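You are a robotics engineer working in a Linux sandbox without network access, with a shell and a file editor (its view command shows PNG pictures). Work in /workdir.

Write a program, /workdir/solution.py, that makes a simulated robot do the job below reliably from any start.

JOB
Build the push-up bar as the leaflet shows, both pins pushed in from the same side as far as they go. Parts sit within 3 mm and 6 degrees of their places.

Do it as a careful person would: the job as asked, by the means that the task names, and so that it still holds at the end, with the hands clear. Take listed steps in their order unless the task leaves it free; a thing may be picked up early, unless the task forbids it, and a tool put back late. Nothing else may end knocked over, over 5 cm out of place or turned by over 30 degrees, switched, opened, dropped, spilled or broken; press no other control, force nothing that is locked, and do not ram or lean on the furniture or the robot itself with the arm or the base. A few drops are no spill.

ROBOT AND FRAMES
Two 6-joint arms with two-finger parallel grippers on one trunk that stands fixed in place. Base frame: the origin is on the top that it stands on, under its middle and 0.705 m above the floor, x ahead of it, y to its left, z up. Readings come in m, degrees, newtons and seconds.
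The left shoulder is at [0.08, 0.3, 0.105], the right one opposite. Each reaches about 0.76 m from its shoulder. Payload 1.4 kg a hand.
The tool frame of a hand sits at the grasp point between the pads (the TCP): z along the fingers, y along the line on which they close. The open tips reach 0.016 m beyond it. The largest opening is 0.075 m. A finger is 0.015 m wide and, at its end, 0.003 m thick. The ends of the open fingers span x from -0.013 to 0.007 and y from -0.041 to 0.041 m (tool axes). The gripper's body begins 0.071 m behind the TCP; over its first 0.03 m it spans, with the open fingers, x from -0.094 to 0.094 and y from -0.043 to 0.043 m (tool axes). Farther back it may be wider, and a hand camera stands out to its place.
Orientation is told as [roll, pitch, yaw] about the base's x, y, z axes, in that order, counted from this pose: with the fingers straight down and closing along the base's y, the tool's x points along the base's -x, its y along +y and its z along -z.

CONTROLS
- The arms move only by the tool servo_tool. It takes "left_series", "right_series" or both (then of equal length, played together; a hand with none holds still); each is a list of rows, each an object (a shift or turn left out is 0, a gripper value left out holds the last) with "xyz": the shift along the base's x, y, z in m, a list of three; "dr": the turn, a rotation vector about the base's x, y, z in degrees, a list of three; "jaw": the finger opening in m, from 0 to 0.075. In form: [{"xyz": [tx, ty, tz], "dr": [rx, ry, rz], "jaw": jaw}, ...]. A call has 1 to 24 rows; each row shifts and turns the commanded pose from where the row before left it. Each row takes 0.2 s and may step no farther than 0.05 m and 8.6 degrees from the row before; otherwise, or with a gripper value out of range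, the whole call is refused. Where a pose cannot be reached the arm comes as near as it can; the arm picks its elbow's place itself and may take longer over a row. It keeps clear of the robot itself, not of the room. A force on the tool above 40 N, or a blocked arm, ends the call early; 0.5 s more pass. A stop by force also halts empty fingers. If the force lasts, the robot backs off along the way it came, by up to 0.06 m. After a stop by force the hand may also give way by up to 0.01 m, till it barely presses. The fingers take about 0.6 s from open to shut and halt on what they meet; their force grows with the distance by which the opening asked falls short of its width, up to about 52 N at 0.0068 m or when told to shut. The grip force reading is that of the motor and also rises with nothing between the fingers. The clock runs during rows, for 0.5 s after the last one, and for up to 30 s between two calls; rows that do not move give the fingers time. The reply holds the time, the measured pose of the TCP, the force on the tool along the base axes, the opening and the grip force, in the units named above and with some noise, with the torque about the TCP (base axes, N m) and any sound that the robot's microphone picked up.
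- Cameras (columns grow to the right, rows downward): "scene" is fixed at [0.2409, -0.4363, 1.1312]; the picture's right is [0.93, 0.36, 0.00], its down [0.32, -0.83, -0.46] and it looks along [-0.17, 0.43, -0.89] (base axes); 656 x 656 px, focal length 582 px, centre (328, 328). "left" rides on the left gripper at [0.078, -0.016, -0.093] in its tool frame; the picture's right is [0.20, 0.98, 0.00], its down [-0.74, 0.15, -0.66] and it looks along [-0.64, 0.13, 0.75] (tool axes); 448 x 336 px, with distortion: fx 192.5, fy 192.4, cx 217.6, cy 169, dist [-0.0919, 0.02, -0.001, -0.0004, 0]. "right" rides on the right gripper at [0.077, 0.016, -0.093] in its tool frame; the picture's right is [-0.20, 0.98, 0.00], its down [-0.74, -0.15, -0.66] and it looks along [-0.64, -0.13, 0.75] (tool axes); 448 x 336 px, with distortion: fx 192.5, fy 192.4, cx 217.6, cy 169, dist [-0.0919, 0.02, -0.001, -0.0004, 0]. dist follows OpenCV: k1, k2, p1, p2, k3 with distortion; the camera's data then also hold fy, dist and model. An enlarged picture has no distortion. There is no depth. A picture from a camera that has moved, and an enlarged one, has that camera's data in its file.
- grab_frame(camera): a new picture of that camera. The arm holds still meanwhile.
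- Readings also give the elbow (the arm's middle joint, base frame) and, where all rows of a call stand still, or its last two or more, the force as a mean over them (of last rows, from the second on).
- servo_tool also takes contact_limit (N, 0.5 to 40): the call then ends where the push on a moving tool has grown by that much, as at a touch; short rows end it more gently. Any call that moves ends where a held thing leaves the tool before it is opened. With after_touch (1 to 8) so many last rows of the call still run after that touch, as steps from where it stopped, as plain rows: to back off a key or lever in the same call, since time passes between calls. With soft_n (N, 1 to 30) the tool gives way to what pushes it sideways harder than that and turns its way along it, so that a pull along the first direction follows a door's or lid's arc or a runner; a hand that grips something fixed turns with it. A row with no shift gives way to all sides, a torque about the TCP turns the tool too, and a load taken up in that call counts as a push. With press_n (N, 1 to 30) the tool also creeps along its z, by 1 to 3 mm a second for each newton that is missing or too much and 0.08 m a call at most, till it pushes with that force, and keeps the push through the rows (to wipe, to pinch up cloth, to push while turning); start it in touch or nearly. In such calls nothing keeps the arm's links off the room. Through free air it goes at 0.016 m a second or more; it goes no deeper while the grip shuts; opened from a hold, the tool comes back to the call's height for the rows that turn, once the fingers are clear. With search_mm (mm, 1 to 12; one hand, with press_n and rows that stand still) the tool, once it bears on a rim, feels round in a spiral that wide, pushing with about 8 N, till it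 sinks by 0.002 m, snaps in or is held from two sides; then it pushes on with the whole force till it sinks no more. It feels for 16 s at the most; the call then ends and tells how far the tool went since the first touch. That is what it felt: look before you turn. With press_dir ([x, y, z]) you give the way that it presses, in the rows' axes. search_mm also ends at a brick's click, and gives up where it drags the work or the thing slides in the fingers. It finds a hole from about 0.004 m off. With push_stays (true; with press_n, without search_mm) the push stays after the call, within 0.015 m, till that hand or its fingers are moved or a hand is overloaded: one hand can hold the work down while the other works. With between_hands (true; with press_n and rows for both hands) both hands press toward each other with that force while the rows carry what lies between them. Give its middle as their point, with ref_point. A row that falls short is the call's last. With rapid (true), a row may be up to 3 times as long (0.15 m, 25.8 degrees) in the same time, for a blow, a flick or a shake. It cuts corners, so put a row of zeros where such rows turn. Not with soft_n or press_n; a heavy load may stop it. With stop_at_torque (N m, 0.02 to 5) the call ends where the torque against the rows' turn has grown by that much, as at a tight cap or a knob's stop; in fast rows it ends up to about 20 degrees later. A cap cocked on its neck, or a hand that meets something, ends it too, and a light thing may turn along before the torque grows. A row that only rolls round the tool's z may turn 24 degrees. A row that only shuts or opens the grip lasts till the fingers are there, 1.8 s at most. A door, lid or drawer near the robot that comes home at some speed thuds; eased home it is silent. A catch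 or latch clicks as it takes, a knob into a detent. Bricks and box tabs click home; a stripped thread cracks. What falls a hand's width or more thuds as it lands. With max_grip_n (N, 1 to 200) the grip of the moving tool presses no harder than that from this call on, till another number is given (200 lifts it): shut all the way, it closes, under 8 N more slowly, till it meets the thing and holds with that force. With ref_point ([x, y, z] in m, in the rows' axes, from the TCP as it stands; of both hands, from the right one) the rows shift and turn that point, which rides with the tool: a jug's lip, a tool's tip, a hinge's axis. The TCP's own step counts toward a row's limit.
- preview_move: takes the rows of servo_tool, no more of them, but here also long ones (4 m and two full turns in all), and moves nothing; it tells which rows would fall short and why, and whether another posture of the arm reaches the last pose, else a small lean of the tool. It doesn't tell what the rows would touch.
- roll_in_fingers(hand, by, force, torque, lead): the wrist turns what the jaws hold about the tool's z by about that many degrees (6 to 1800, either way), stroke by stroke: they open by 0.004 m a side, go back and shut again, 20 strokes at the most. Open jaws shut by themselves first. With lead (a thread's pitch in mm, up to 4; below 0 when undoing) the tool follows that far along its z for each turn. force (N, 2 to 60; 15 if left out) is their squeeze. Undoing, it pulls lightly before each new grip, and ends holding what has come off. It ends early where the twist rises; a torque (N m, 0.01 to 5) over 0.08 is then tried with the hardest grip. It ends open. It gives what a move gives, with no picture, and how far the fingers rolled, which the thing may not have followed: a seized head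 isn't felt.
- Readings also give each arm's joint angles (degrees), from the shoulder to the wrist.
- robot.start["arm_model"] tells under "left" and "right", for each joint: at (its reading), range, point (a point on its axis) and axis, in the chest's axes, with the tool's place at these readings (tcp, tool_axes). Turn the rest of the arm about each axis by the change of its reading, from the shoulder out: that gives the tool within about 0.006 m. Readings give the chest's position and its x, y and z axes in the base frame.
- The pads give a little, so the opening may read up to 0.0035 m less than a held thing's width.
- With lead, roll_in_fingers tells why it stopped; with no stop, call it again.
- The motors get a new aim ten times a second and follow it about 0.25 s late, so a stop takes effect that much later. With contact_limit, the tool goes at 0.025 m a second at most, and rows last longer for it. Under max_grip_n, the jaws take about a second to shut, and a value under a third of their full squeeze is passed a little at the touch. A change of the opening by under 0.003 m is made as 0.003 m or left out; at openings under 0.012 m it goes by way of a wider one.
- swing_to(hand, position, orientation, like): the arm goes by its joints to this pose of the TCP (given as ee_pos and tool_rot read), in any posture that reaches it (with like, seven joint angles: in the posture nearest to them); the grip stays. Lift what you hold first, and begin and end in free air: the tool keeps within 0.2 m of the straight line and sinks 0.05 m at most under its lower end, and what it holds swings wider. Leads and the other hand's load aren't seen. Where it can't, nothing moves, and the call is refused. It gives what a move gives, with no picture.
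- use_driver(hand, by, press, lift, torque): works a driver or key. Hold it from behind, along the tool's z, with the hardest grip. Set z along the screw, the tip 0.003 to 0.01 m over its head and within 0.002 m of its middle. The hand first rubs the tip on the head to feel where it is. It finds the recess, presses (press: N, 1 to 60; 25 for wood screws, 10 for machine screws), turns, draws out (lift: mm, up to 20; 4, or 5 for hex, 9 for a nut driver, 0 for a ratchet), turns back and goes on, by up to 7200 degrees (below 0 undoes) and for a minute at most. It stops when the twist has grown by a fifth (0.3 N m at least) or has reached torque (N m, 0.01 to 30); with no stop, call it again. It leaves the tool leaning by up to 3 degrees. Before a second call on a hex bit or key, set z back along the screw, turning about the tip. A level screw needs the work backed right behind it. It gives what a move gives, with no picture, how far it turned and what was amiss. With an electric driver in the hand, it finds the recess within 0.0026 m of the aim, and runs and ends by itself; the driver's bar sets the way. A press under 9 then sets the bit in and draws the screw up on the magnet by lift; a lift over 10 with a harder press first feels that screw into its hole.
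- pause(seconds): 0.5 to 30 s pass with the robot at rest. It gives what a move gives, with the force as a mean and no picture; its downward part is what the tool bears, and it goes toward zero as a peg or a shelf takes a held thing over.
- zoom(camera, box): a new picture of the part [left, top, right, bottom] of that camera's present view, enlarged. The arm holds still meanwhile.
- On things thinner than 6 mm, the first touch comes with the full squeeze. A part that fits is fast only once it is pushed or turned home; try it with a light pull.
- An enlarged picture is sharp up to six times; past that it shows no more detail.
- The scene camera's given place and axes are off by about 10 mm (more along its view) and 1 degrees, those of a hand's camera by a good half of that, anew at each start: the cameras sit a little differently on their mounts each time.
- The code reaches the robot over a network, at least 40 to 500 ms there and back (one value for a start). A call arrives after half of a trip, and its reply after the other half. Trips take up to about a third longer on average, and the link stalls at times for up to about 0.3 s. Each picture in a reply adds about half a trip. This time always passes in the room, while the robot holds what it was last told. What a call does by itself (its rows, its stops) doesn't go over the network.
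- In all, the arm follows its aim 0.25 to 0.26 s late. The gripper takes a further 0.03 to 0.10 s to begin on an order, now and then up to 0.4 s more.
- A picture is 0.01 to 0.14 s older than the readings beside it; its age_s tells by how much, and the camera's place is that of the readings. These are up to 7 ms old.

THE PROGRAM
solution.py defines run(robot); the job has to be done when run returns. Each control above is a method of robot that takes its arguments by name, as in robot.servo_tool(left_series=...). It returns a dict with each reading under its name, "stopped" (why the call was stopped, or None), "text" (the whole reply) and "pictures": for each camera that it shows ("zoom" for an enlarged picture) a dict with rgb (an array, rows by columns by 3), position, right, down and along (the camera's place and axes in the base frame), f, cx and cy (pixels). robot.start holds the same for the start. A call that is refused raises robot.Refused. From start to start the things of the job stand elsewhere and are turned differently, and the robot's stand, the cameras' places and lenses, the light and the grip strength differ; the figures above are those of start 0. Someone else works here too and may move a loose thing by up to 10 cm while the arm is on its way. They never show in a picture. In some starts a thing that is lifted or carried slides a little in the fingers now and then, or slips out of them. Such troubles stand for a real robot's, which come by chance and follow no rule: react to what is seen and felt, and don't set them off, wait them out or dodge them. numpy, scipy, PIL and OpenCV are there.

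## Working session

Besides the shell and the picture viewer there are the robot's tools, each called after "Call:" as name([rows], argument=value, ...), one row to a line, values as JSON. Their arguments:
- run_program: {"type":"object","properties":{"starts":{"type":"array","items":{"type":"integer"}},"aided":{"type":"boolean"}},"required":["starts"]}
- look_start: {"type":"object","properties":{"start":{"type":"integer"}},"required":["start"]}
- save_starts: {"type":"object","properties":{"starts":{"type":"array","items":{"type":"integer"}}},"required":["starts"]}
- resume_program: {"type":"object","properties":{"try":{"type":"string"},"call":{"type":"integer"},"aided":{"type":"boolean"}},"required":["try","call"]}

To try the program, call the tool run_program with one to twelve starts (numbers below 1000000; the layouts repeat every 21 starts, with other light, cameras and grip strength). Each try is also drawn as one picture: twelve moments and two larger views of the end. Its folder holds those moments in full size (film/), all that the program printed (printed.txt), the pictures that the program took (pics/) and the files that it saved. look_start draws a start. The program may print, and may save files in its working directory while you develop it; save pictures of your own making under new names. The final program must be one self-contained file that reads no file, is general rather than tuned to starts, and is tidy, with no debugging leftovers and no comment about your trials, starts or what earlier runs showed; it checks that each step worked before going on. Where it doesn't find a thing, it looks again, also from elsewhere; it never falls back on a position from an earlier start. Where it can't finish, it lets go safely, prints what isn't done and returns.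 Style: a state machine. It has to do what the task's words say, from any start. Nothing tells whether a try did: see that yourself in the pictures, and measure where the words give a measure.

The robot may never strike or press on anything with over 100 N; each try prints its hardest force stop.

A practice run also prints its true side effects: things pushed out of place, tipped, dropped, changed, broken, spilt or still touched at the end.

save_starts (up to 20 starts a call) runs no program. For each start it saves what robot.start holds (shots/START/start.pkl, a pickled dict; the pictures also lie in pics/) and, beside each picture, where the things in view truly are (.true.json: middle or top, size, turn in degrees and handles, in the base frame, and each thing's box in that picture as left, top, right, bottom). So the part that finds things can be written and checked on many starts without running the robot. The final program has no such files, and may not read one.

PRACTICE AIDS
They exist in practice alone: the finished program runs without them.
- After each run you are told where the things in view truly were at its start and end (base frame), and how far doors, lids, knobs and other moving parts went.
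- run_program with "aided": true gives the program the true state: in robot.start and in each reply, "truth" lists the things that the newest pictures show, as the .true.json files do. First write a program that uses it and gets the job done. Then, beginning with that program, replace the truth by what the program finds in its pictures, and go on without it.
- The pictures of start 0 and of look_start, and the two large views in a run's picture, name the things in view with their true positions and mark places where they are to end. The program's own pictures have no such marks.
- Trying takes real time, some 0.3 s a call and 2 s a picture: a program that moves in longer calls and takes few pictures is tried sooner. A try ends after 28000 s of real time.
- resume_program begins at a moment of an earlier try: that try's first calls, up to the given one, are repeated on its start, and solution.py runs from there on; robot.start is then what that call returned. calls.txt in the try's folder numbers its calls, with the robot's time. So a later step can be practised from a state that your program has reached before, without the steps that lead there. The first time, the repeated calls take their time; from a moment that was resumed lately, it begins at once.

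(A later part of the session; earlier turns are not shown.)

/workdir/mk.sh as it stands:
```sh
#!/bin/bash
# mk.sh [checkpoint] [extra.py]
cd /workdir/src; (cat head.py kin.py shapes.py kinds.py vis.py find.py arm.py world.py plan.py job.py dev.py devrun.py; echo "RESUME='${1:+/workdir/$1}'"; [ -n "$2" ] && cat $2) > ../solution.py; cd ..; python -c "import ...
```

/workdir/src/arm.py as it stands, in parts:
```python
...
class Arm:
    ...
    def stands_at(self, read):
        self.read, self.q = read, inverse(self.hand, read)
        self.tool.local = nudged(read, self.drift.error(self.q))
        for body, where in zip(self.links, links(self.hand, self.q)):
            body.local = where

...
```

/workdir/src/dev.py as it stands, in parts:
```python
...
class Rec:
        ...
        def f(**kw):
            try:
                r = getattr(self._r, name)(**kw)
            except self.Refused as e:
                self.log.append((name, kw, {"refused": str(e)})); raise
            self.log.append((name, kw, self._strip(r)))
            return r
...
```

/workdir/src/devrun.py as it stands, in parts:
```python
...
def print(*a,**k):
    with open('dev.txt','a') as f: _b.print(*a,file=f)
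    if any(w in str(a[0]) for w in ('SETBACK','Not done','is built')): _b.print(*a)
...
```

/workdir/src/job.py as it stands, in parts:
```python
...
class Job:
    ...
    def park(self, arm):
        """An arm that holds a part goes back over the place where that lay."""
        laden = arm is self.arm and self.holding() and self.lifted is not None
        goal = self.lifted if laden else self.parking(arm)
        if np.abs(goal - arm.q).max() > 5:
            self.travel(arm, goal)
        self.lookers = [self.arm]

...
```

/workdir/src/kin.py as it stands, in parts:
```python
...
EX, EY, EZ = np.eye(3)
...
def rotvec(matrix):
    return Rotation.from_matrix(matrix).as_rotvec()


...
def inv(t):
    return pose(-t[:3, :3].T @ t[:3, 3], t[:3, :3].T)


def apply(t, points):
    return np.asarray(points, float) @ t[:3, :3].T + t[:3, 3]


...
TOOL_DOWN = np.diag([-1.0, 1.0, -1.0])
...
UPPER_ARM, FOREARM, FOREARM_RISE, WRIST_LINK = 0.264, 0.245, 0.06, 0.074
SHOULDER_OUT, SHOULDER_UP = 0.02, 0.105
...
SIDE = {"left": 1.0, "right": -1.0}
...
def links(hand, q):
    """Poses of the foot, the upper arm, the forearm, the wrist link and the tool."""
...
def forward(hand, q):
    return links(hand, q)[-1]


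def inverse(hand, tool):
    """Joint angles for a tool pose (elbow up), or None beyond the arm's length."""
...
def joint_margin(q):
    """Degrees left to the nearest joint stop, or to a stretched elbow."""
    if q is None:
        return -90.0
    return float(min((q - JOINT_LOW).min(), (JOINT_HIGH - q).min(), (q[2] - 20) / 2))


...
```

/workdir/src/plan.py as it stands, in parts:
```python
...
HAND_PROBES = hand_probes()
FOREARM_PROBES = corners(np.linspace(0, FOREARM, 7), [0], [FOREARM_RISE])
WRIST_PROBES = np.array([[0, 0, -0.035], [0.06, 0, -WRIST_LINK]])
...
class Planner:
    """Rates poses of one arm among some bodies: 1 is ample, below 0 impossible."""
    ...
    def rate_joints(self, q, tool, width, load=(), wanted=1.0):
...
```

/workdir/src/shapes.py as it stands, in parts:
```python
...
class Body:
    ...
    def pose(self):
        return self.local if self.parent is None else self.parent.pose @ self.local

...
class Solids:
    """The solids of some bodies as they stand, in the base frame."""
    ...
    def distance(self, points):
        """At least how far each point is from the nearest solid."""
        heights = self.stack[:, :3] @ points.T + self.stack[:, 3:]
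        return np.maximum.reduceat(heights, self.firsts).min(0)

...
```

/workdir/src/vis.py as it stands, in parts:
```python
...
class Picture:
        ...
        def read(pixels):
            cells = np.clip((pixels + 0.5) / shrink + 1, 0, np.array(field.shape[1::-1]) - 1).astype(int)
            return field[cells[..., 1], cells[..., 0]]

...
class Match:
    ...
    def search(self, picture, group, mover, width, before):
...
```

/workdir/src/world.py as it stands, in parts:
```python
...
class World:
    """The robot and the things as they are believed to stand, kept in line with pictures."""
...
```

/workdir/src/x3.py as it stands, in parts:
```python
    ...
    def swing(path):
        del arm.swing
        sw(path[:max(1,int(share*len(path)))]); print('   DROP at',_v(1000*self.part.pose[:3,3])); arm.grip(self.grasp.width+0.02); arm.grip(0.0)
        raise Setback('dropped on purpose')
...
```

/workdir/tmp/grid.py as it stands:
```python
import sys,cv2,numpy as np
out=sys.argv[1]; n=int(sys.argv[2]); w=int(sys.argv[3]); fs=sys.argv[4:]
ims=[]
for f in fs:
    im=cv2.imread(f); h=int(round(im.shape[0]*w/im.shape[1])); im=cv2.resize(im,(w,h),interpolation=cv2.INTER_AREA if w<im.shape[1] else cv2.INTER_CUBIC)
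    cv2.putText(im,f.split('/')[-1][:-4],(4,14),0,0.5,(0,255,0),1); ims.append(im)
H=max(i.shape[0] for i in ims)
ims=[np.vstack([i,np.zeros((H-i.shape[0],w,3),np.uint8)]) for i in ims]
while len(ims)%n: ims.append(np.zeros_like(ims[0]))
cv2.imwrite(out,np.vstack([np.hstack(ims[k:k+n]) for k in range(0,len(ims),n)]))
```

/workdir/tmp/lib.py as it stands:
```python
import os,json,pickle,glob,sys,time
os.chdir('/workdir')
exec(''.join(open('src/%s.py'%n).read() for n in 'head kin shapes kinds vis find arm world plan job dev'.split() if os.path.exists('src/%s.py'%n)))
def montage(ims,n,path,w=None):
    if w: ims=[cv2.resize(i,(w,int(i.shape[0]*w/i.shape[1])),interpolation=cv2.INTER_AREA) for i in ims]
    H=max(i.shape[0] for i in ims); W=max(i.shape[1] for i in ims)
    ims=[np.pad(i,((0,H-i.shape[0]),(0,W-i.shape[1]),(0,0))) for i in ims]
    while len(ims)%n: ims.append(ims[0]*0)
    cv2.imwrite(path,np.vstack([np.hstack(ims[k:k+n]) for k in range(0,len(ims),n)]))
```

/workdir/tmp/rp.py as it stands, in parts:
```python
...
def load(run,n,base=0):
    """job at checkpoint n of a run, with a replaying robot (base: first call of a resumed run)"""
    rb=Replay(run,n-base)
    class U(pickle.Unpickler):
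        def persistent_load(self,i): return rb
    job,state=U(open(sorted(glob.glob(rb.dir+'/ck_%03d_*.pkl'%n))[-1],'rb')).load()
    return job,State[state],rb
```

```bash
cd /workdir; ls runs | tail -3; python tmp/sum.py 020 | cut -c1-900; grep -v "^  File\|^    \S\|^     *[~^]" runs/020_start9/dev.txt | grep -n "DROP\|^[A-Z]* #\|SETBACK #\|plan\|find" | head -70 | cut -c1-190
```

```text
019_start18
019_start9
020_start9
020_start9: !!#37 dropped on purpose S {#49 upright scene -> (235.6 32.5 39.0)(0.8 -0.6 0.0) 0.93 26s}
  l upr>spo !!#65 dropped on purpose S {#78 upright scene -> (204.5 208.6 21.7)(-0.1 -1.0 0.0) 0.88 31s}
  l upr>spo (miss#82 upright) !!#82 not seen as expected: upright S {#89 upright False } {#95 upright scene -> (145.4 292.7 14.9)(0.1 -1.0 0.0) 0.91 33s}
  r upr>spo !!#107 the right arm was stopped: None S
  r upr>spo !!#127 the right arm was stopped: None S
  r upr>spo !!#147 the right arm was stopped: None S
  r upr>spo !!#167 the right arm was stopped: None S
  r upr>spo !!#187 the right arm was stopped: None S
  r upr>spo !!#207 the right arm was stopped: None S
  r upr>spo !!#227 the right arm was stopped: None S
  r upr>spo !!#247 the right arm was stopped: None !!#248 Refused it found no way there; nothing moved !!Traceback (most recent call last): !!#249 Refused it found no way there; nothing moved !!Traceback (most recent call last): !!#250 Refused it found no way there; nothing moved !!Traceback (most recent call last): !!#251 Refused it found no way there; nothing moved !!Traceback (most recent call last): !!#252 Refused it found no way there; nothing moved !!Traceback (most recent call last): !!#253 Refused it found no way there; nothing moved !!Traceback (most recent call last): !!#254 Refused it found no way there; nothing moved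 !!Traceback (most recent call last): !!#255 Refused it found no way there; nothing moved !!Traceback (most recent call last):
1:CARRY #34 t=51
2:   DROP at (219.4 43.5 63.3)
3:  SETBACK #37 Setback dropped on purpose
4:RECOVER #37 t=58
5:SURVEY #38 t=59
6:   find#49 upright scene (220.7 40.3 0.0) -> (235.6 32.5 39.0)(0.8 -0.6 0.0) 0.93 26s
8:CHOOSE #49 t=66
9:  plan left upright -> spot z in part (1.0 0.0 -0.0) 1s
10:FETCH #49 t=66
14:CARRY #62 t=113
15:   DROP at (208.0 202.2 59.7)
16:  SETBACK #65 Setback dropped on purpose
17:RECOVER #65 t=120
18:SURVEY #66 t=121
19:   find#78 upright scene (207.8 202.6 0.0) -> (204.5 208.6 21.7)(-0.1 -1.0 0.0) 0.88 31s
21:CHOOSE #78 t=128
22:  plan left upright -> spot z in part (1.0 0.0 -0.0) 3s
23:FETCH #78 t=128
25:  SETBACK #82 Setback not seen as expected: upright
26:RECOVER #82 t=171
27:SURVEY #83 t=176
29:   find#95 upright scene (204.5 208.6 0.0) -> (145.4 292.7 14.9)(0.1 -1.0 0.0) 0.91 33s
31:CHOOSE #95 t=185
32:  plan right upright -> spot z in part (-0.7 0.0 -0.7) 1s
33:FETCH #95 t=15
37:  SETBACK #107 Setback the right arm was stopped: None
38:RECOVER #107 t=237
39:SURVEY #109 t=239
41:CHOOSE #119 t=248
42:  plan right upright -> spot z in part (-0.7 0.0 -0.7) 1s
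43:FETCH #119 t=248
46:  SETBACK #127 Setback the right arm was stopped: None
47:RECOVER #127 t=264
48:SURVEY #129 t=267
50:CHOOSE #139 t=276
51:  plan right upright -> spot z in part (-0.7 0.0 -0.7) 1s
52:FETCH #139 t=276
55:  SETBACK #147 Setback the right arm was stopped: None
56:RECOVER #147 t=291
57:SURVEY #149 t=294
59:CHOOSE #159 t=302
60:  plan right upright -> spot z in part (-0.7 0.0 -0.7) 1s
61:FETCH #159 t=302
64:  SETBACK #167 Setback the right arm was stopped: None
65:RECOVER #167 t=318
66:SURVEY #169 t=321
68:CHOOSE #179 t=329
69:  plan right upright -> spot z in part (-0.7 0.0 -0.7) 2s
70:FETCH #179 t=329
73:  SETBACK #187 Setback the right arm was stopped: None
74:RECOVER #187 t=345
75:SURVEY #189 t=348
77:CHOOSE #199 t=356
78:  plan right upright -> spot z in part (-0.7 0.0 -0.7) 1s
79:FETCH #199 t=356
82:  SETBACK #207 Setback the right arm was stopped: None
83:RECOVER #207 t=372
84:SURVEY #209 t=375
86:CHOOSE #219 t=383
87:  plan right upright -> spot z in part (-0.7 0.0 -0.7) 1s
88:FETCH #219 t=383
91:  SETBACK #227 Setback the right arm was stopped: None
92:RECOVER #227 t=399
93:SURVEY #229 t=401
95:CHOOSE #239 t=410
96:  plan right upright -> spot z in part (-0.7 0.0 -0.7) 1s
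97:FETCH #239 t=410
100:  SETBACK #247 Setback the right arm was stopped: None
101:RECOVER #247 t=426
102:  SETBACK #248 Refused it found no way there; nothing moved
```

```bash
cd /workdir && sed -n 1,40p runs/020_start9/dev.txt | cut -c1-220; python - <<'E'
import pickle
L=pickle.load(open('runs/020_start9/log.pkl','rb'))
for i in list(range(78,84))+list(range(96,110)):
    n,kw,r=L[i-34]
    if n!='zoom':
        h='right' if 'right_series' in kw or kw.get('hand')=='right' else 'left'
        print(i,n,h,len(kw.get(h+'_series',[])),r.get(h+'_ee_pos'),r.get(h+'_wrist_force'),r.get(h+'_grip_width'),r.get(h+'_joint angles'),r.get('stopped'))
print(L[107-34][2]['text'][:900])
E
python tmp/grid.py tmp/g.jpg 2 760 runs/020_start9/find_049.jpg runs/020_start9/find_078.jpg runs/020_start9/look_082.jpg runs/020_start9/find_095.jpg
```

```text
CARRY #34 t=51
   DROP at (219.4 43.5 63.3)
  SETBACK #37 Setback dropped on purpose
RECOVER #37 t=58
SURVEY #38 t=59
   find#49 upright scene (220.7 40.3 0.0) -> (235.6 32.5 39.0)(0.8 -0.6 0.0) 0.93 26s
   [('sole', '(168.9 -46.6 24.0)', 48.0), ('tray', '(408.9 198.7 0.3)', 34.7)] [False, False, False, False, False]  ERRsol(-0.1 -0.6 1.5)
CHOOSE #49 t=66
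  plan left upright -> spot z in part (1.0 0.0 -0.0) 1s
FETCH #49 t=66
   #53 [l s98/71 t74/87 u95/175 g86/102] [s s93/134 t92/133 u90/250 g87/97] 1s
   #56 [l s97/73 t79/74 u96/176 g87/101] [s s93/134 t92/132 u92/204 g86/97] dL(1.2 -2.0 0.3 -0.0 0.1 0.1) 0s
   #59 [l s96/71 t66/70 u87/181 g86/101] [s s94/157 t92/132 u90/124 g86/97] 1s
CARRY #62 t=113
   DROP at (208.0 202.2 59.7)
  SETBACK #65 Setback dropped on purpose
RECOVER #65 t=120
SURVEY #66 t=121
   find#78 upright scene (207.8 202.6 0.0) -> (204.5 208.6 21.7)(-0.1 -1.0 0.0) 0.88 31s
   [('sole', '(169.3 -46.4 24.0)', 48.1), ('tray', '(408.8 198.9 0.3)', 34.8)] [False, False, False, False, False]  ERRsol(0.3 -0.4 1.5)
CHOOSE #78 t=128
  plan left upright -> spot z in part (1.0 0.0 -0.0) 3s
FETCH #78 t=128
   #82 [l s72/65 t34/242 u13/179 u72/49 g83/106] [s s98/72 t95/274 u6/307 u76/329 g87/97] ERRupr(48.9 -84.0 6.8) MISSING upright 4s
  SETBACK #82 Setback not seen as expected: upright
RECOVER #82 t=171
SURVEY #83 t=176
   confirm#89 upright False (0.0 0.0 0.0 0.0 0.0 0.0)
   find#95 upright scene (204.5 208.6 0.0) -> (145.4 292.7 14.9)(0.1 -1.0 0.0) 0.91 33s
   [('sole', '(169.3 -46.4 24.0)', 48.1), ('tray', '(408.8 198.9 0.3)', 34.8)] [False, False, False, False, False]  ERRsol(0.3 -0.4 1.5)
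CHOOSE #95 t=185
  plan right upright -> spot z in part (-0.7 0.0 -0.7) 1s
FETCH #95 t=15
   #100 [r t87/170 u77/126 u94/137] [s s97/72 t98/308 u94/171 u91/206 g93/122 p97/40] dR(23.4 -1.9 2.7 -1.5 3.7 -1.6) 1s
   #103 [r u91/311] [s t94/140 u90/293 u79/299] 1s
   #106 [r u92/308] [s t95/140 u89/280 u80/299] 1s
  SETBACK #107 Setback the right arm was stopped: None
RECOVER #107 t=237
SURVEY #109 t=239
   [('sole', '(169.1 -46.5 24.0)', 48.1), ('tray', '(408.7 198.8 0.3)', 34.8)] [False, False, False, False, False]  ERRsol(0.1 -0.5 1.5) ERRtra(-1.3 -0.2 0.3) ERRupr(-1.4 0.0 -0.3) ERRpin(-1.4 -0.1 0.2)
79 servo_tool left 24 [0.2278, 0.1837, 0.1568] [0.6, 0.9, 2.3] 0.0704 [48.7, -31.8, 0.0, 123.2, 61.2, 101.9, -20.5] None
80 servo_tool left 9 [0.1734, 0.1583, 0.079] [1.3, 0.9, 2.7] 0.0704 [70.6, -21.2, 0.0, 133.7, 58.3, 104.3, -25.9] None
83 servo_tool left 3 [0.1729, 0.1584, 0.0788] [0.2, -1.3, 0.8] 0.0704 [70.7, -21.2, 0.0, 133.8, 58.3, 104.3, -25.9] None
96 servo_tool right 1 [0.2086, -0.5638, 0.1888] [0.2, -2.3, 0.7] 0.07 [-60.2, -1.8, 0.0, 91.8, 68.8, 90.5, -0.7] None
97 servo_tool right 24 [0.4296, -0.0402, 0.1229] [-0.2, -0.3, 3.3] 0.07 [36.0, 13.8, 0.0, 95.6, 32.3, 86.7, -22.6] None
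98 servo_tool right 13 [0.1996, 0.186, 0.1027] [-0.5, -0.6, 2.1] 0.07 [75.0, 20.3, 0.0, 96.1, 17.6, 85.2, -32.1] None
101 servo_tool right 8 [0.1453, 0.2015, 0.0894] [1.2, -0.4, 2.7] 0.07 [76.9, 22.2, 0.0, 97.0, 13.7, 76.4, -11.7] None
104 servo_tool right 6 [0.1433, 0.209, 0.0806] [-2.0, -5.0, 0.2] 0.07 [77.1, 23.9, 0.0, 97.0, 11.3, 75.9, -10.9] None
107 servo_tool right 8 [0.1434, 0.2092, 0.071] [-0.8, -6.9, -0.4] 0.07 [77.1, 25.1, 0.0, 96.9, 11.1, 76.0, -10.9] None
108 swing_to right 0 [0.1441, 0.2097, 0.0718] [0.1, 1.5, 0.5] 0.07 [77.0, 25.0, 0.0, 97.0, 11.0, 75.9, -10.9] None
109 servo_tool right 6 [0.1469, 0.204, 0.0848] [1.5, 8.0, -0.6] 0.07 [76.6, 22.8, 0.0, 97.5, 12.1, 75.7, -11.6] None
clock: 236.8
left_ee_pos: [0.2356, 0.5119, 0.2618]
left_tool_rot: [0.1, -35.3, 50.5]
left_wrist_force: [-1.0, -1.3, -1.9]
left_ft_torque: [0.14, 0.01, -0.03]
left_grip_width: 0.0704
left_gripper_force: 0.0
left_joint angles: [-50.2, -14.9, 0.0, 89.5, 70.1, 90.2, 0.2]
left_elbow: [0.0291, 0.263, 0.3599]
right_ee_pos: [0.1434, 0.2092, 0.071]
right_tool_rot: [2.2, -48.4, 93.1]
right_wrist_force: [-0.8, -6.9, -0.4]
right_ft_torque: [-0.1, -0.01, 0.06]
right_grip_width: 0.07
right_gripper_force: 0.1
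right_joint angles: [77.1, 25.1, 0.0, 96.9, 11.1, 76.0, -10.9]
right_elbow: [0.089, -0.171, 0.344]
right hand out of reach, approached as far as the arm can: row 2 (row 2: the arm would meet the robot's body; short by 0.006 m and 0.0 degrees)
right joints allow a turn about the tool's z of: [130.0, -110.0]
chest position: [0.0, 0.0, 0.1051]
chest axes: [[1.0, 0.0, 0.0], [0.0, 1.0, 0.0], [0.0, 0.0,
```

View /workdir/tmp/g.jpg

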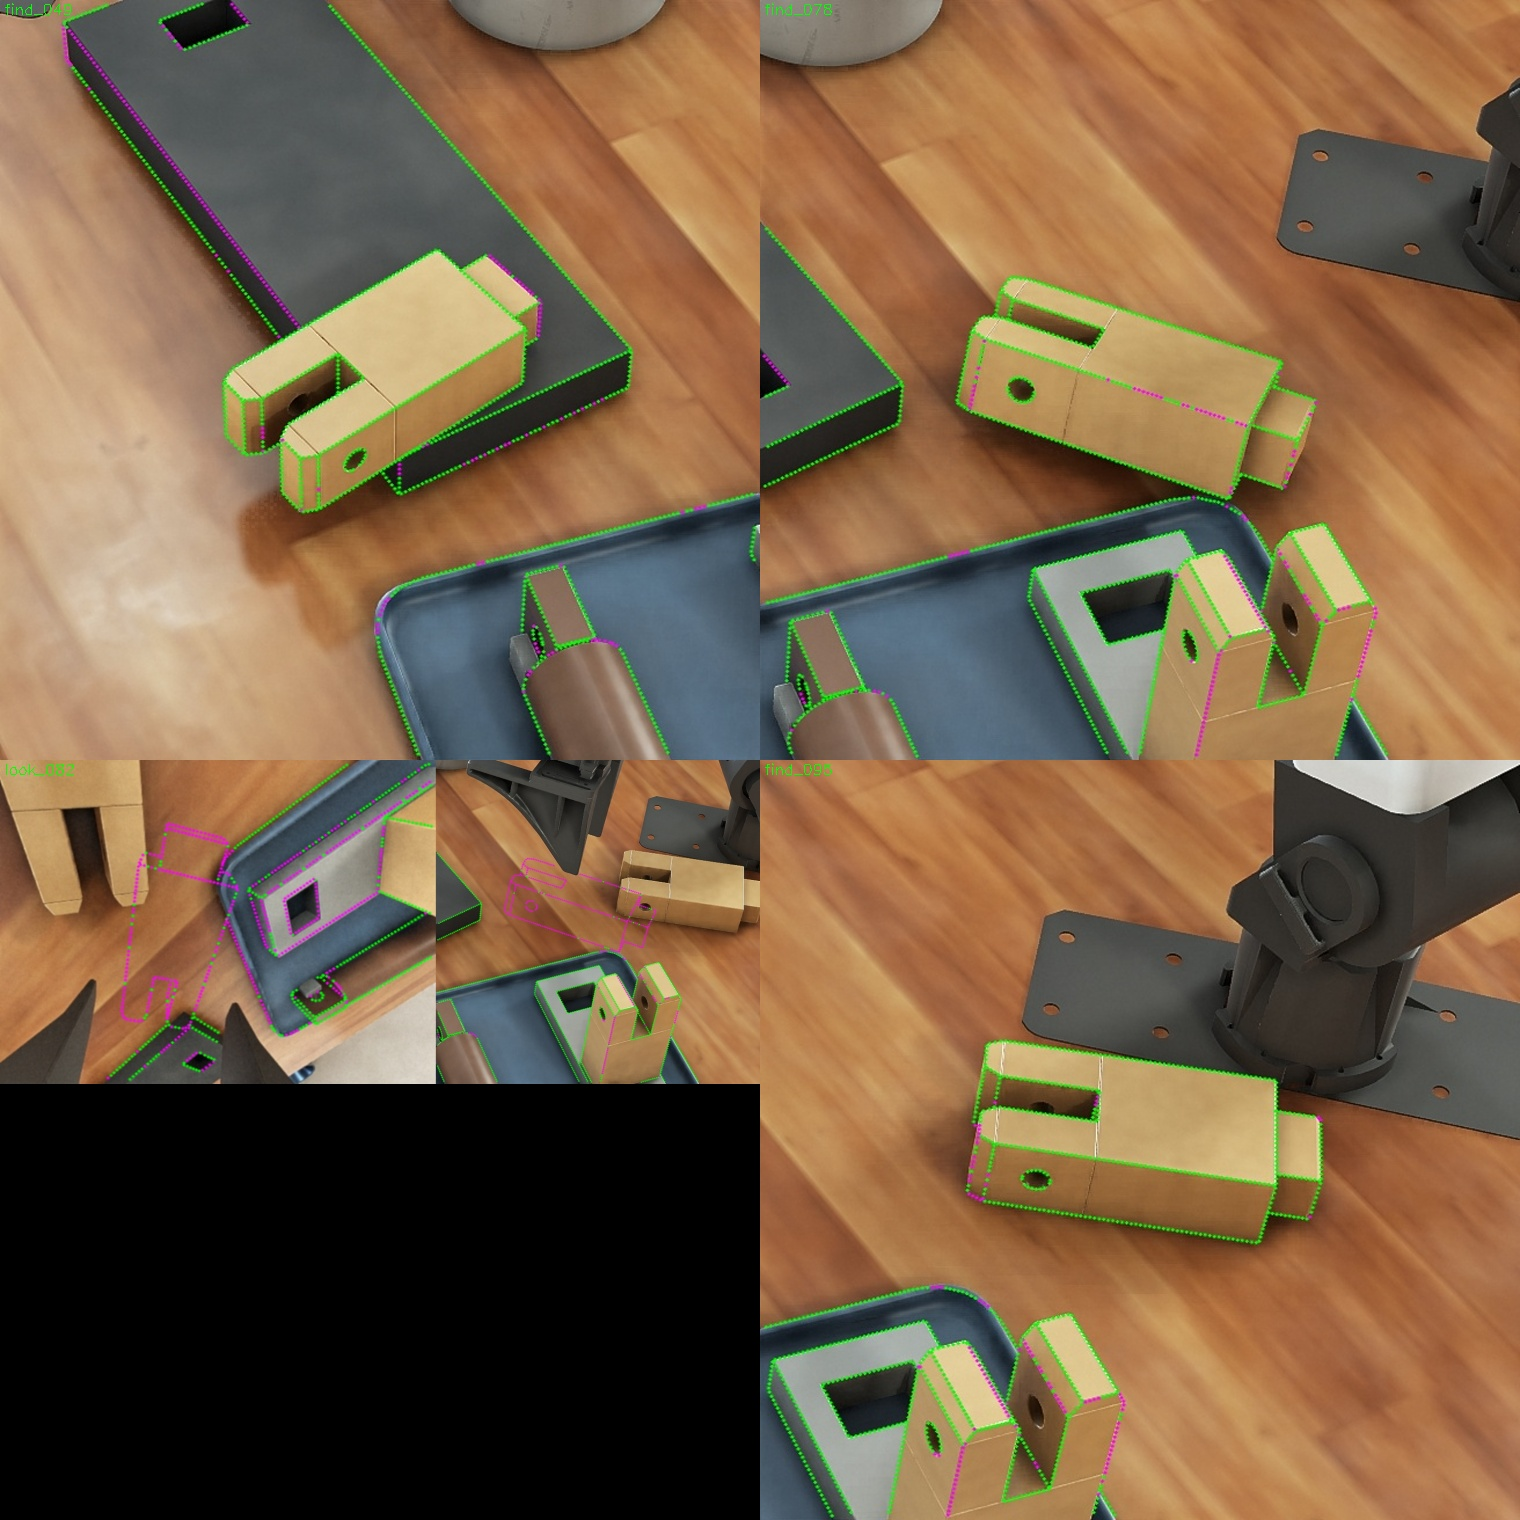

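```bash
cd /workdir && cat > src/x4.py <<'E'
def run(robot):
    job=Job(robot); w=job.world; rng=np.random.default_rng(1); out=[]
    for arm in w.arms.values():
        arm.swing([arm.q + [0, -4, -6, -2, 0, 0], arm.q + [0, -14, -8, -4, 0, 0]]); job.park(arm)
    for hand,other in (('right','left'),('left','right')):
        arm=w.arms[hand]; s=SIDE[hand]
        arm.swing([np.array([35.,-10,80,70,90,0])])
        n=0
        while n<170:
            c=[(0.06,-0.3*s),(0,0),(0.06,0.3*s)][n%3]
            p=np.r_[c+rng.uniform([-.03,-.15],[.17,.15]),rng.uniform(.03,.14)]
            t=pose(p,Rotation.from_euler('zyz',rng.uniform([0,0,0],[360,70,360]),degrees=True).as_matrix()@TOOL_DOWN)
            q=inverse(hand,t)
            if joint_margin(q)<5: continue
            n+=1
            q0=inverse(hand,arm.command); sh=1-np.linspace(1,0,25)[1:]**1.6
            qs=[q0+k*(q-q0) for k in sh]; ps=[arm.command]+[forward(hand,x) for x in qs]
            rows=[{"xyz":(b[:3,3]-a[:3,3]).tolist(),"dr":np.degrees(rotvec(b[:3,:3]@a[:3,:3].T)).tolist()} for a,b in zip(ps,ps[1:])]
            try: text=robot.preview_move(**{hand+'_series':rows})['text']
            except robot.Refused as e: text='REFUSED '+str(e)
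            out.append((hand,qs,w.arms[other].q,text))
        job.park(arm)
    _pickle.dump(out,open('prev.pkl','wb'))
E
./mk.sh "" x4.py
```

```text
(no output)
```

Call:
run_program(starts=[9], aided=true)

```text
start 9: the program ran to its end; ended at 60 s after 352 calls; force stops 0; side effects: none; picture: runs/021_start9/film.png
truly, at the start (base frame, m): bar sole middle [0.169, -0.046, 0.012], turned 48.0 degrees; grip bar middle [0.441, 0.153, 0.022], turned 35.0 degrees; bar upright middle [0.292, 0.184, 0.063], turned 35.0 degrees; locking pin middle [0.411, 0.267, 0.041], turned 35.0 degrees; bar upright middle [0.35, 0.224, 0.063], turned 35.0 degrees; locking pin middle [0.465, 0.304, 0.041], turned 35.0 degrees; bar tray middle [0.41, 0.199, 0.014], turned 35.0 degrees; coffee pad middle [0.371, 0.513, 0.018], turned 135.0 degrees; coffee pad middle [0.371, 0.513, 0.006], turned 135.0 degrees; coffee mill middle [0.516, 0.502, 0.083], turned 45.0 degrees; coffee mill drawer middle [0.532, 0.486, 0.032], slid to 0.0 (shut 0.0, open 0.075); coffee mill crank middle [0.564, 0.549, 0.198], turned to 0.0 degrees (shut 0.0, open 360.0); coffee carafe middle [0.335, 0.623, 0.058], turned -55.0 degrees; cup of coffee beans middle [0.544, 0.629, 0.035], turned 135.0 degrees
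truly, at the end (base frame, m): bar sole middle [0.169, -0.046, 0.012], turned 48.0 degrees; grip bar middle [0.441, 0.153, 0.022], turned 35.0 degrees; bar upright middle [0.292, 0.184, 0.063], turned 35.0 degrees; locking pin middle [0.411, 0.267, 0.041], turned 35.0 degrees; bar upright middle [0.35, 0.224, 0.063], turned 35.0 degrees; locking pin middle [0.465, 0.304, 0.041], turned 35.0 degrees; coffee carafe middle [0.335, 0.623, 0.058], turned -55.0 degrees; coffee pad middle [0.371, 0.513, 0.018], turned 135.0 degrees; coffee pad middle [0.371, 0.513, 0.006], turned 135.0 degrees; coffee mill crank middle [0.564, 0.549, 0.198], turned to 0.0 degrees (shut 0.0, open 360.0); coffee mill middle [0.516, 0.502, 0.083], turned 45.0 degrees; coffee mill drawer middle [0.532, 0.486, 0.032], slid to 0.0 (shut 0.0, open 0.075); cup of coffee beans middle [0.544, 0.629, 0.035], turned 135.0 degrees; bar tray middle [0.41, 0.199, 0.014], turned 35.0 degrees
truly, parts that move: coffee mill drawer slides from 0 (shut) to 75 (open) mm: 0 at the start, 0 to 0 on the way, 0 at the end; coffee mill crank turns from 0 (shut) to 360 (open) degrees: 0 at the start, 0 to 0 on the way, 0 at the end
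```

```bash
cd /workdir && python - <<'E'
import pickle,re,collections
P=pickle.load(open('runs/021_start9/prev.pkl','rb'))
print(P[0][3][:500]); print(P[1][3][:500])
c=collections.Counter(re.sub(r'[\d.]+','N',m) for p in P for m in set(re.findall(r'row \d+: ([^;]*);',p[3])))
print(c.most_common(8))
E
```

```text
every row is in reach
right hand would fall short: row 17, 18, 19, 20, 21, 22, 23, 24 (row 17: the arm would meet the robot's body; short by 0.008 m and 3.0 degrees; no clear posture reaches the last pose from here)
[("the arm would meet the robot's body", 117), ('the arm would meet the other arm', 38)]
```

```bash
cd /workdir && cat > tmp/pv.py <<'E'
exec(open('/workdir/tmp/lib.py').read())
import re
P=pickle.load(open('runs/021_start9/prev.pkl','rb'))
class R:
    start=pickle.load(open('shots/9/start.pkl','rb'))
w=World(R)
def feats(hand,q,oq):
    arm=w.arms[hand]; o=w.arms['left' if hand=='right' else 'right']; o.stands_at(forward(o.hand,oq))
    foot,upper,fore,wrist,tool=links(hand,q); pr=HAND_PROBES
    h=apply(tool,pr[:,:3]+np.outer(pr[:,5],EY)*.075/2); a=np.vstack([apply(fore,FOREARM_PROBES),apply(wrist,WRIST_PROBES)])
    out=[]
    for so in (Solids([w.stand]),Solids(o.bodies)):
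        d=so.distance(h)-pr[:,3]; out+=[d[pr[:,5]!=0].min(),d[pr[:,5]==0].min(),(so.distance(a)-.04).min()]
    own=apply(inv(upper),h); own[:,2]-=own[:,2].clip(-SHOULDER_UP,UPPER_ARM)
    out.append((np.linalg.norm(own,axis=1)-pr[:,3]).min()-.05)
    out.append((h[:,2]-pr[:,3]).min())
    return np.array(out)*1000,Planner(arm,[w.stand,*o.bodies]).rate_joints(q,tool,.075)
if __name__=='__main__':
  rows=[]
  for hand,qs,oq,t in P:
    m=re.search(r'row (\d+): ([^;]*); short by ([\d.]+)',t)
    if m:
        k=int(m[1])-1; f,r=feats(hand,qs[k],oq)
        if r>0.0: rows.append((m[2][-8:],hand,f.round(),round(r,2),m[3],(forward(hand,qs[k])[:3,3]*1000).round(),qs[k].round()))
  print(len(rows))
  for r in sorted(rows,key=lambda r:(r[0],-r[3]))[:45]: print(*r)
E
python tmp/pv.py
```

```text
13
t's body right [ 99.  86.  66.  15.  56. 105. 236.  53.] 1.0 0.004 [ 93. 224.  98.] [ 76.  22. 108.   0.  72. 101.]
t's body right [146. 129. 105.  12.  50. 119. 237.   6.] 0.7 0.014 [121. 259.  74.] [ 68.  44.  85.  10.  44. 102.]
t's body left [127.  68.   6.   9.  29.  64. 239.  24.] 0.52 0.009 [ 169. -221.   66.] [ 88.  27. 106.  -5. 107. -73.]
t's body left [107.  19.   2.  11.  22.  29. 210.  17.] 0.16 0.005 [ 124. -163.   43.] [ 89.  35.  79.  45. 116.  23.]
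t's body left [ 63.  82.  91. 259. 271. 253.   2.  39.] 0.11 0.005 [ 60. 160.  63.] [ 69. -27. 140.  62.  80.  29.]
t's body left [ 74.  45.   5.  21.  28.   1. 178.  54.] 0.07 0.007 [  78. -162.   72.] [ 88.  46.  50.  78. 104.  61.]
ther arm right [243. 155.  53.  15.  20.  52. 240.  38.] 1.0 0.004 [236. 317.  81.] [ 78.  44.  80.  -4.  92. -72.]
ther arm left [184. 138.  93.   8.  30. 113. 240.  36.] 1.0 0.009 [ 131. -296.  101.] [71. 42. 85. -2. 55. 97.]
ther arm left [220. 127.  41.  10.  25.  39. 240.   8.] 0.98 0.01 [ 238. -278.   47.] [ 81.  42.  93. -19. 109. -45.]
ther arm right [137.  49.  31.  45.  60.  30. 107. 155.] 0.74 0.004 [164. 148. 180.] [ 83.  39.  41.  80. 112.  20.]
ther arm right [103. 104.  17.  42.  48.   9. 133. 136.] 0.73 0.006 [192. 138. 173.] [ 86.  33.  59.  68. 121. -31.]
ther arm left [136.  82.  20.   5.  24.  47. 238.  47.] 0.62 0.003 [ 124. -250.   87.] [ 85.  26. 100.   4. 110.  80.]
ther arm right [229. 136.  64.   0.  29.  66. 239.  39.] 0.15 0.008 [163. 303.  71.] [77. 40. 81.  2. 84. 31.]
```

```bash
cd /workdir && ls && wc -l src/*.py && cat mk.sh && cat src/head.py src/kin.py
```

```text
mk.sh
old
pics
runs
shots
solution.py
src
start0
tmp
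   191 src/arm.py
    38 src/dev.py
   100 src/devrun.py
    34 src/e4.py
    29 src/e5.py
    68 src/find.py
    23 src/head.py
   550 src/job.py
   133 src/kin.py
    87 src/kinds.py
   223 src/plan.py
   296 src/shapes.py
   309 src/vis.py
   221 src/world.py
     8 src/x1.py
    12 src/x2.py
    15 src/x3.py
    23 src/x4.py
  2360 total
#!/bin/bash
# mk.sh [checkpoint] [extra.py]
cd /workdir/src; (cat head.py kin.py shapes.py kinds.py vis.py find.py arm.py world.py plan.py job.py dev.py devrun.py; echo "RESUME='${1:+/workdir/$1}'"; [ -n "$2" ] && cat $2) > ../solution.py; cd ..; python -c "import solution"
"""Builds the push-up bar: two uprights into the sole, the grip bar into their forks,
then both locking pins from one side.

Every thing has a model whose edges are fitted to the pictures of the scene camera and the
hand cameras. A planner picks grasps that the arm can reach both where a part lies and where
it belongs. The state machine at the end of the file works through the leaflet's steps.
"""
import contextlib
import enum
import itertools
import math
from dataclasses import dataclass, field, replace

import cv2
import numpy as np
from scipy.linalg import block_diag
from scipy.spatial import ConvexHull
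from scipy.spatial.transform import Rotation


class Setback(Exception):
    """A step has not gone as planned."""


# ---------------------------------------------------------------- geometry

EX, EY, EZ = np.eye(3)


def unit(v):
    v = np.asarray(v, float)
    return v / np.linalg.norm(v)


def rot(vector):
    """Rotation matrix of a rotation vector in radians."""
    return cv2.Rodrigues(np.array(vector, float).reshape(3, 1))[0]


def turn(axis, degrees):
    return rot(axis * math.radians(degrees))


def rotvec(matrix):
    return Rotation.from_matrix(matrix).as_rotvec()


def pose(position=(0, 0, 0), rotation=None):
    out = np.eye(4)
    out[:3, 3] = position
    if rotation is not None:
        out[:3, :3] = rotation
    return out


def inv(t):
    return pose(-t[:3, :3].T @ t[:3, 3], t[:3, :3].T)


def apply(t, points):
    return np.asarray(points, float) @ t[:3, :3].T + t[:3, 3]


def shifted(t, shift):
    return pose(t[:3, 3] + shift, t[:3, :3])


def nudged(t, twist):
    """A pose moved by a shift and a turn in its own axes."""
    return t @ pose(twist[:3], rot(twist[3:]))


def twist_to(a, b):
    step = inv(a) @ b
    return np.r_[step[:3, 3], rotvec(step[:3, :3])]


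def gap(a, b):
    """Distance in m and angle in degrees between two poses."""
    twist = twist_to(a, b)
    return np.linalg.norm(twist[:3]), math.degrees(np.linalg.norm(twist[3:]))


def between(a, b, share):
    return nudged(a, share * twist_to(a, b))


def spread(mm, degrees):
    """Covariance of a pose from its standard deviations, one or three of each kind."""
    return np.diag(np.r_[np.ones(3) * mm / 1000, np.ones(3) * np.radians(degrees)] ** 2 + 1e-12)


# -------------------------------------------------------------- kinematics

TOOL_DOWN = np.diag([-1.0, 1.0, -1.0])
JOINT_LOW = np.array([-148.0, -88, 2, -88, 2, -118])
JOINT_HIGH = np.array([173.0, 118, 175, 88, 178, 118])
UPPER_ARM, FOREARM, FOREARM_RISE, WRIST_LINK = 0.264, 0.245, 0.06, 0.074
SHOULDER_OUT, SHOULDER_UP = 0.02, 0.105
WRIST_TO_TCP = np.array([0.044, 0.0, 0.1662])
SIDE = {"left": 1.0, "right": -1.0}


def arm_foot(hand):
    return np.array([0.06, 0.3 * SIDE[hand], 0.0])


def links(hand, q):
    """Poses of the foot, the upper arm, the forearm, the wrist link and the tool."""
    s = SIDE[hand]
    foot = pose(arm_foot(hand), turn(EZ, -s * q[0]))
    upper = foot @ pose([SHOULDER_OUT, 0, SHOULDER_UP], turn(EY, q[1]))
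    fore = upper @ pose([0, 0, UPPER_ARM], turn(EY, q[2] - 90))
    wrist = fore @ pose([FOREARM, 0, FOREARM_RISE], turn(EY, q[3] - 90))
    roll = turn(EX, s * (q[4] - 90)) @ turn(EZ, s * q[5]) @ TOOL_DOWN
    return foot, upper, fore, wrist, wrist @ pose(roll @ WRIST_TO_TCP - WRIST_LINK * EZ, roll)


def forward(hand, q):
    return links(hand, q)[-1]


def inverse(hand, tool):
    """Joint angles for a tool pose (elbow up), or None beyond the arm's length."""
    s = SIDE[hand]
    wrist = tool[:3, 3] - tool[:3, :3] @ WRIST_TO_TCP - arm_foot(hand)
    bearing = math.degrees(math.atan2(wrist[1], wrist[0]))
    r = turn(EZ, -bearing) @ tool[:3, :3] @ TOOL_DOWN
    pitch = math.atan2(r[0, 2], r[2, 2])
    roll = -math.asin(max(-1.0, min(1.0, r[1, 2])))
    spin = math.atan2(r[1, 0], r[1, 1])
    out = math.hypot(wrist[0], wrist[1]) + WRIST_LINK * math.sin(pitch) - SHOULDER_OUT
    up = wrist[2] + WRIST_LINK * math.cos(pitch) - SHOULDER_UP
    lower = math.hypot(FOREARM, FOREARM_RISE)
    cosine = (out * out + up * up - UPPER_ARM ** 2 - lower ** 2) / (2 * UPPER_ARM * lower)
    if abs(cosine) >= 1:
        return None
    bend = math.acos(cosine)
    q2 = math.atan2(out, up) - math.atan2(lower * math.sin(bend), UPPER_ARM + lower * cosine)
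    q3 = bend + math.atan2(FOREARM_RISE, FOREARM)
    q4 = pitch - q2 - q3 + math.pi
    return np.array([-s * bearing, *np.degrees([q2, q3, q4]),
                     90 + s * math.degrees(roll), s * math.degrees(spin)])


def joint_margin(q):
    """Degrees left to the nearest joint stop, or to a stretched elbow."""
    if q is None:
        return -90.0
    return float(min((q - JOINT_LOW).min(), (JOINT_HIGH - q).min(), (q[2] - 20) / 2))


def read_tool(reply, hand):
    rotation = Rotation.from_euler("xyz", reply[hand + "_tool_rot"], degrees=True).as_matrix()
    return pose(reply[hand + "_ee_pos"], rotation @ TOOL_DOWN)
```

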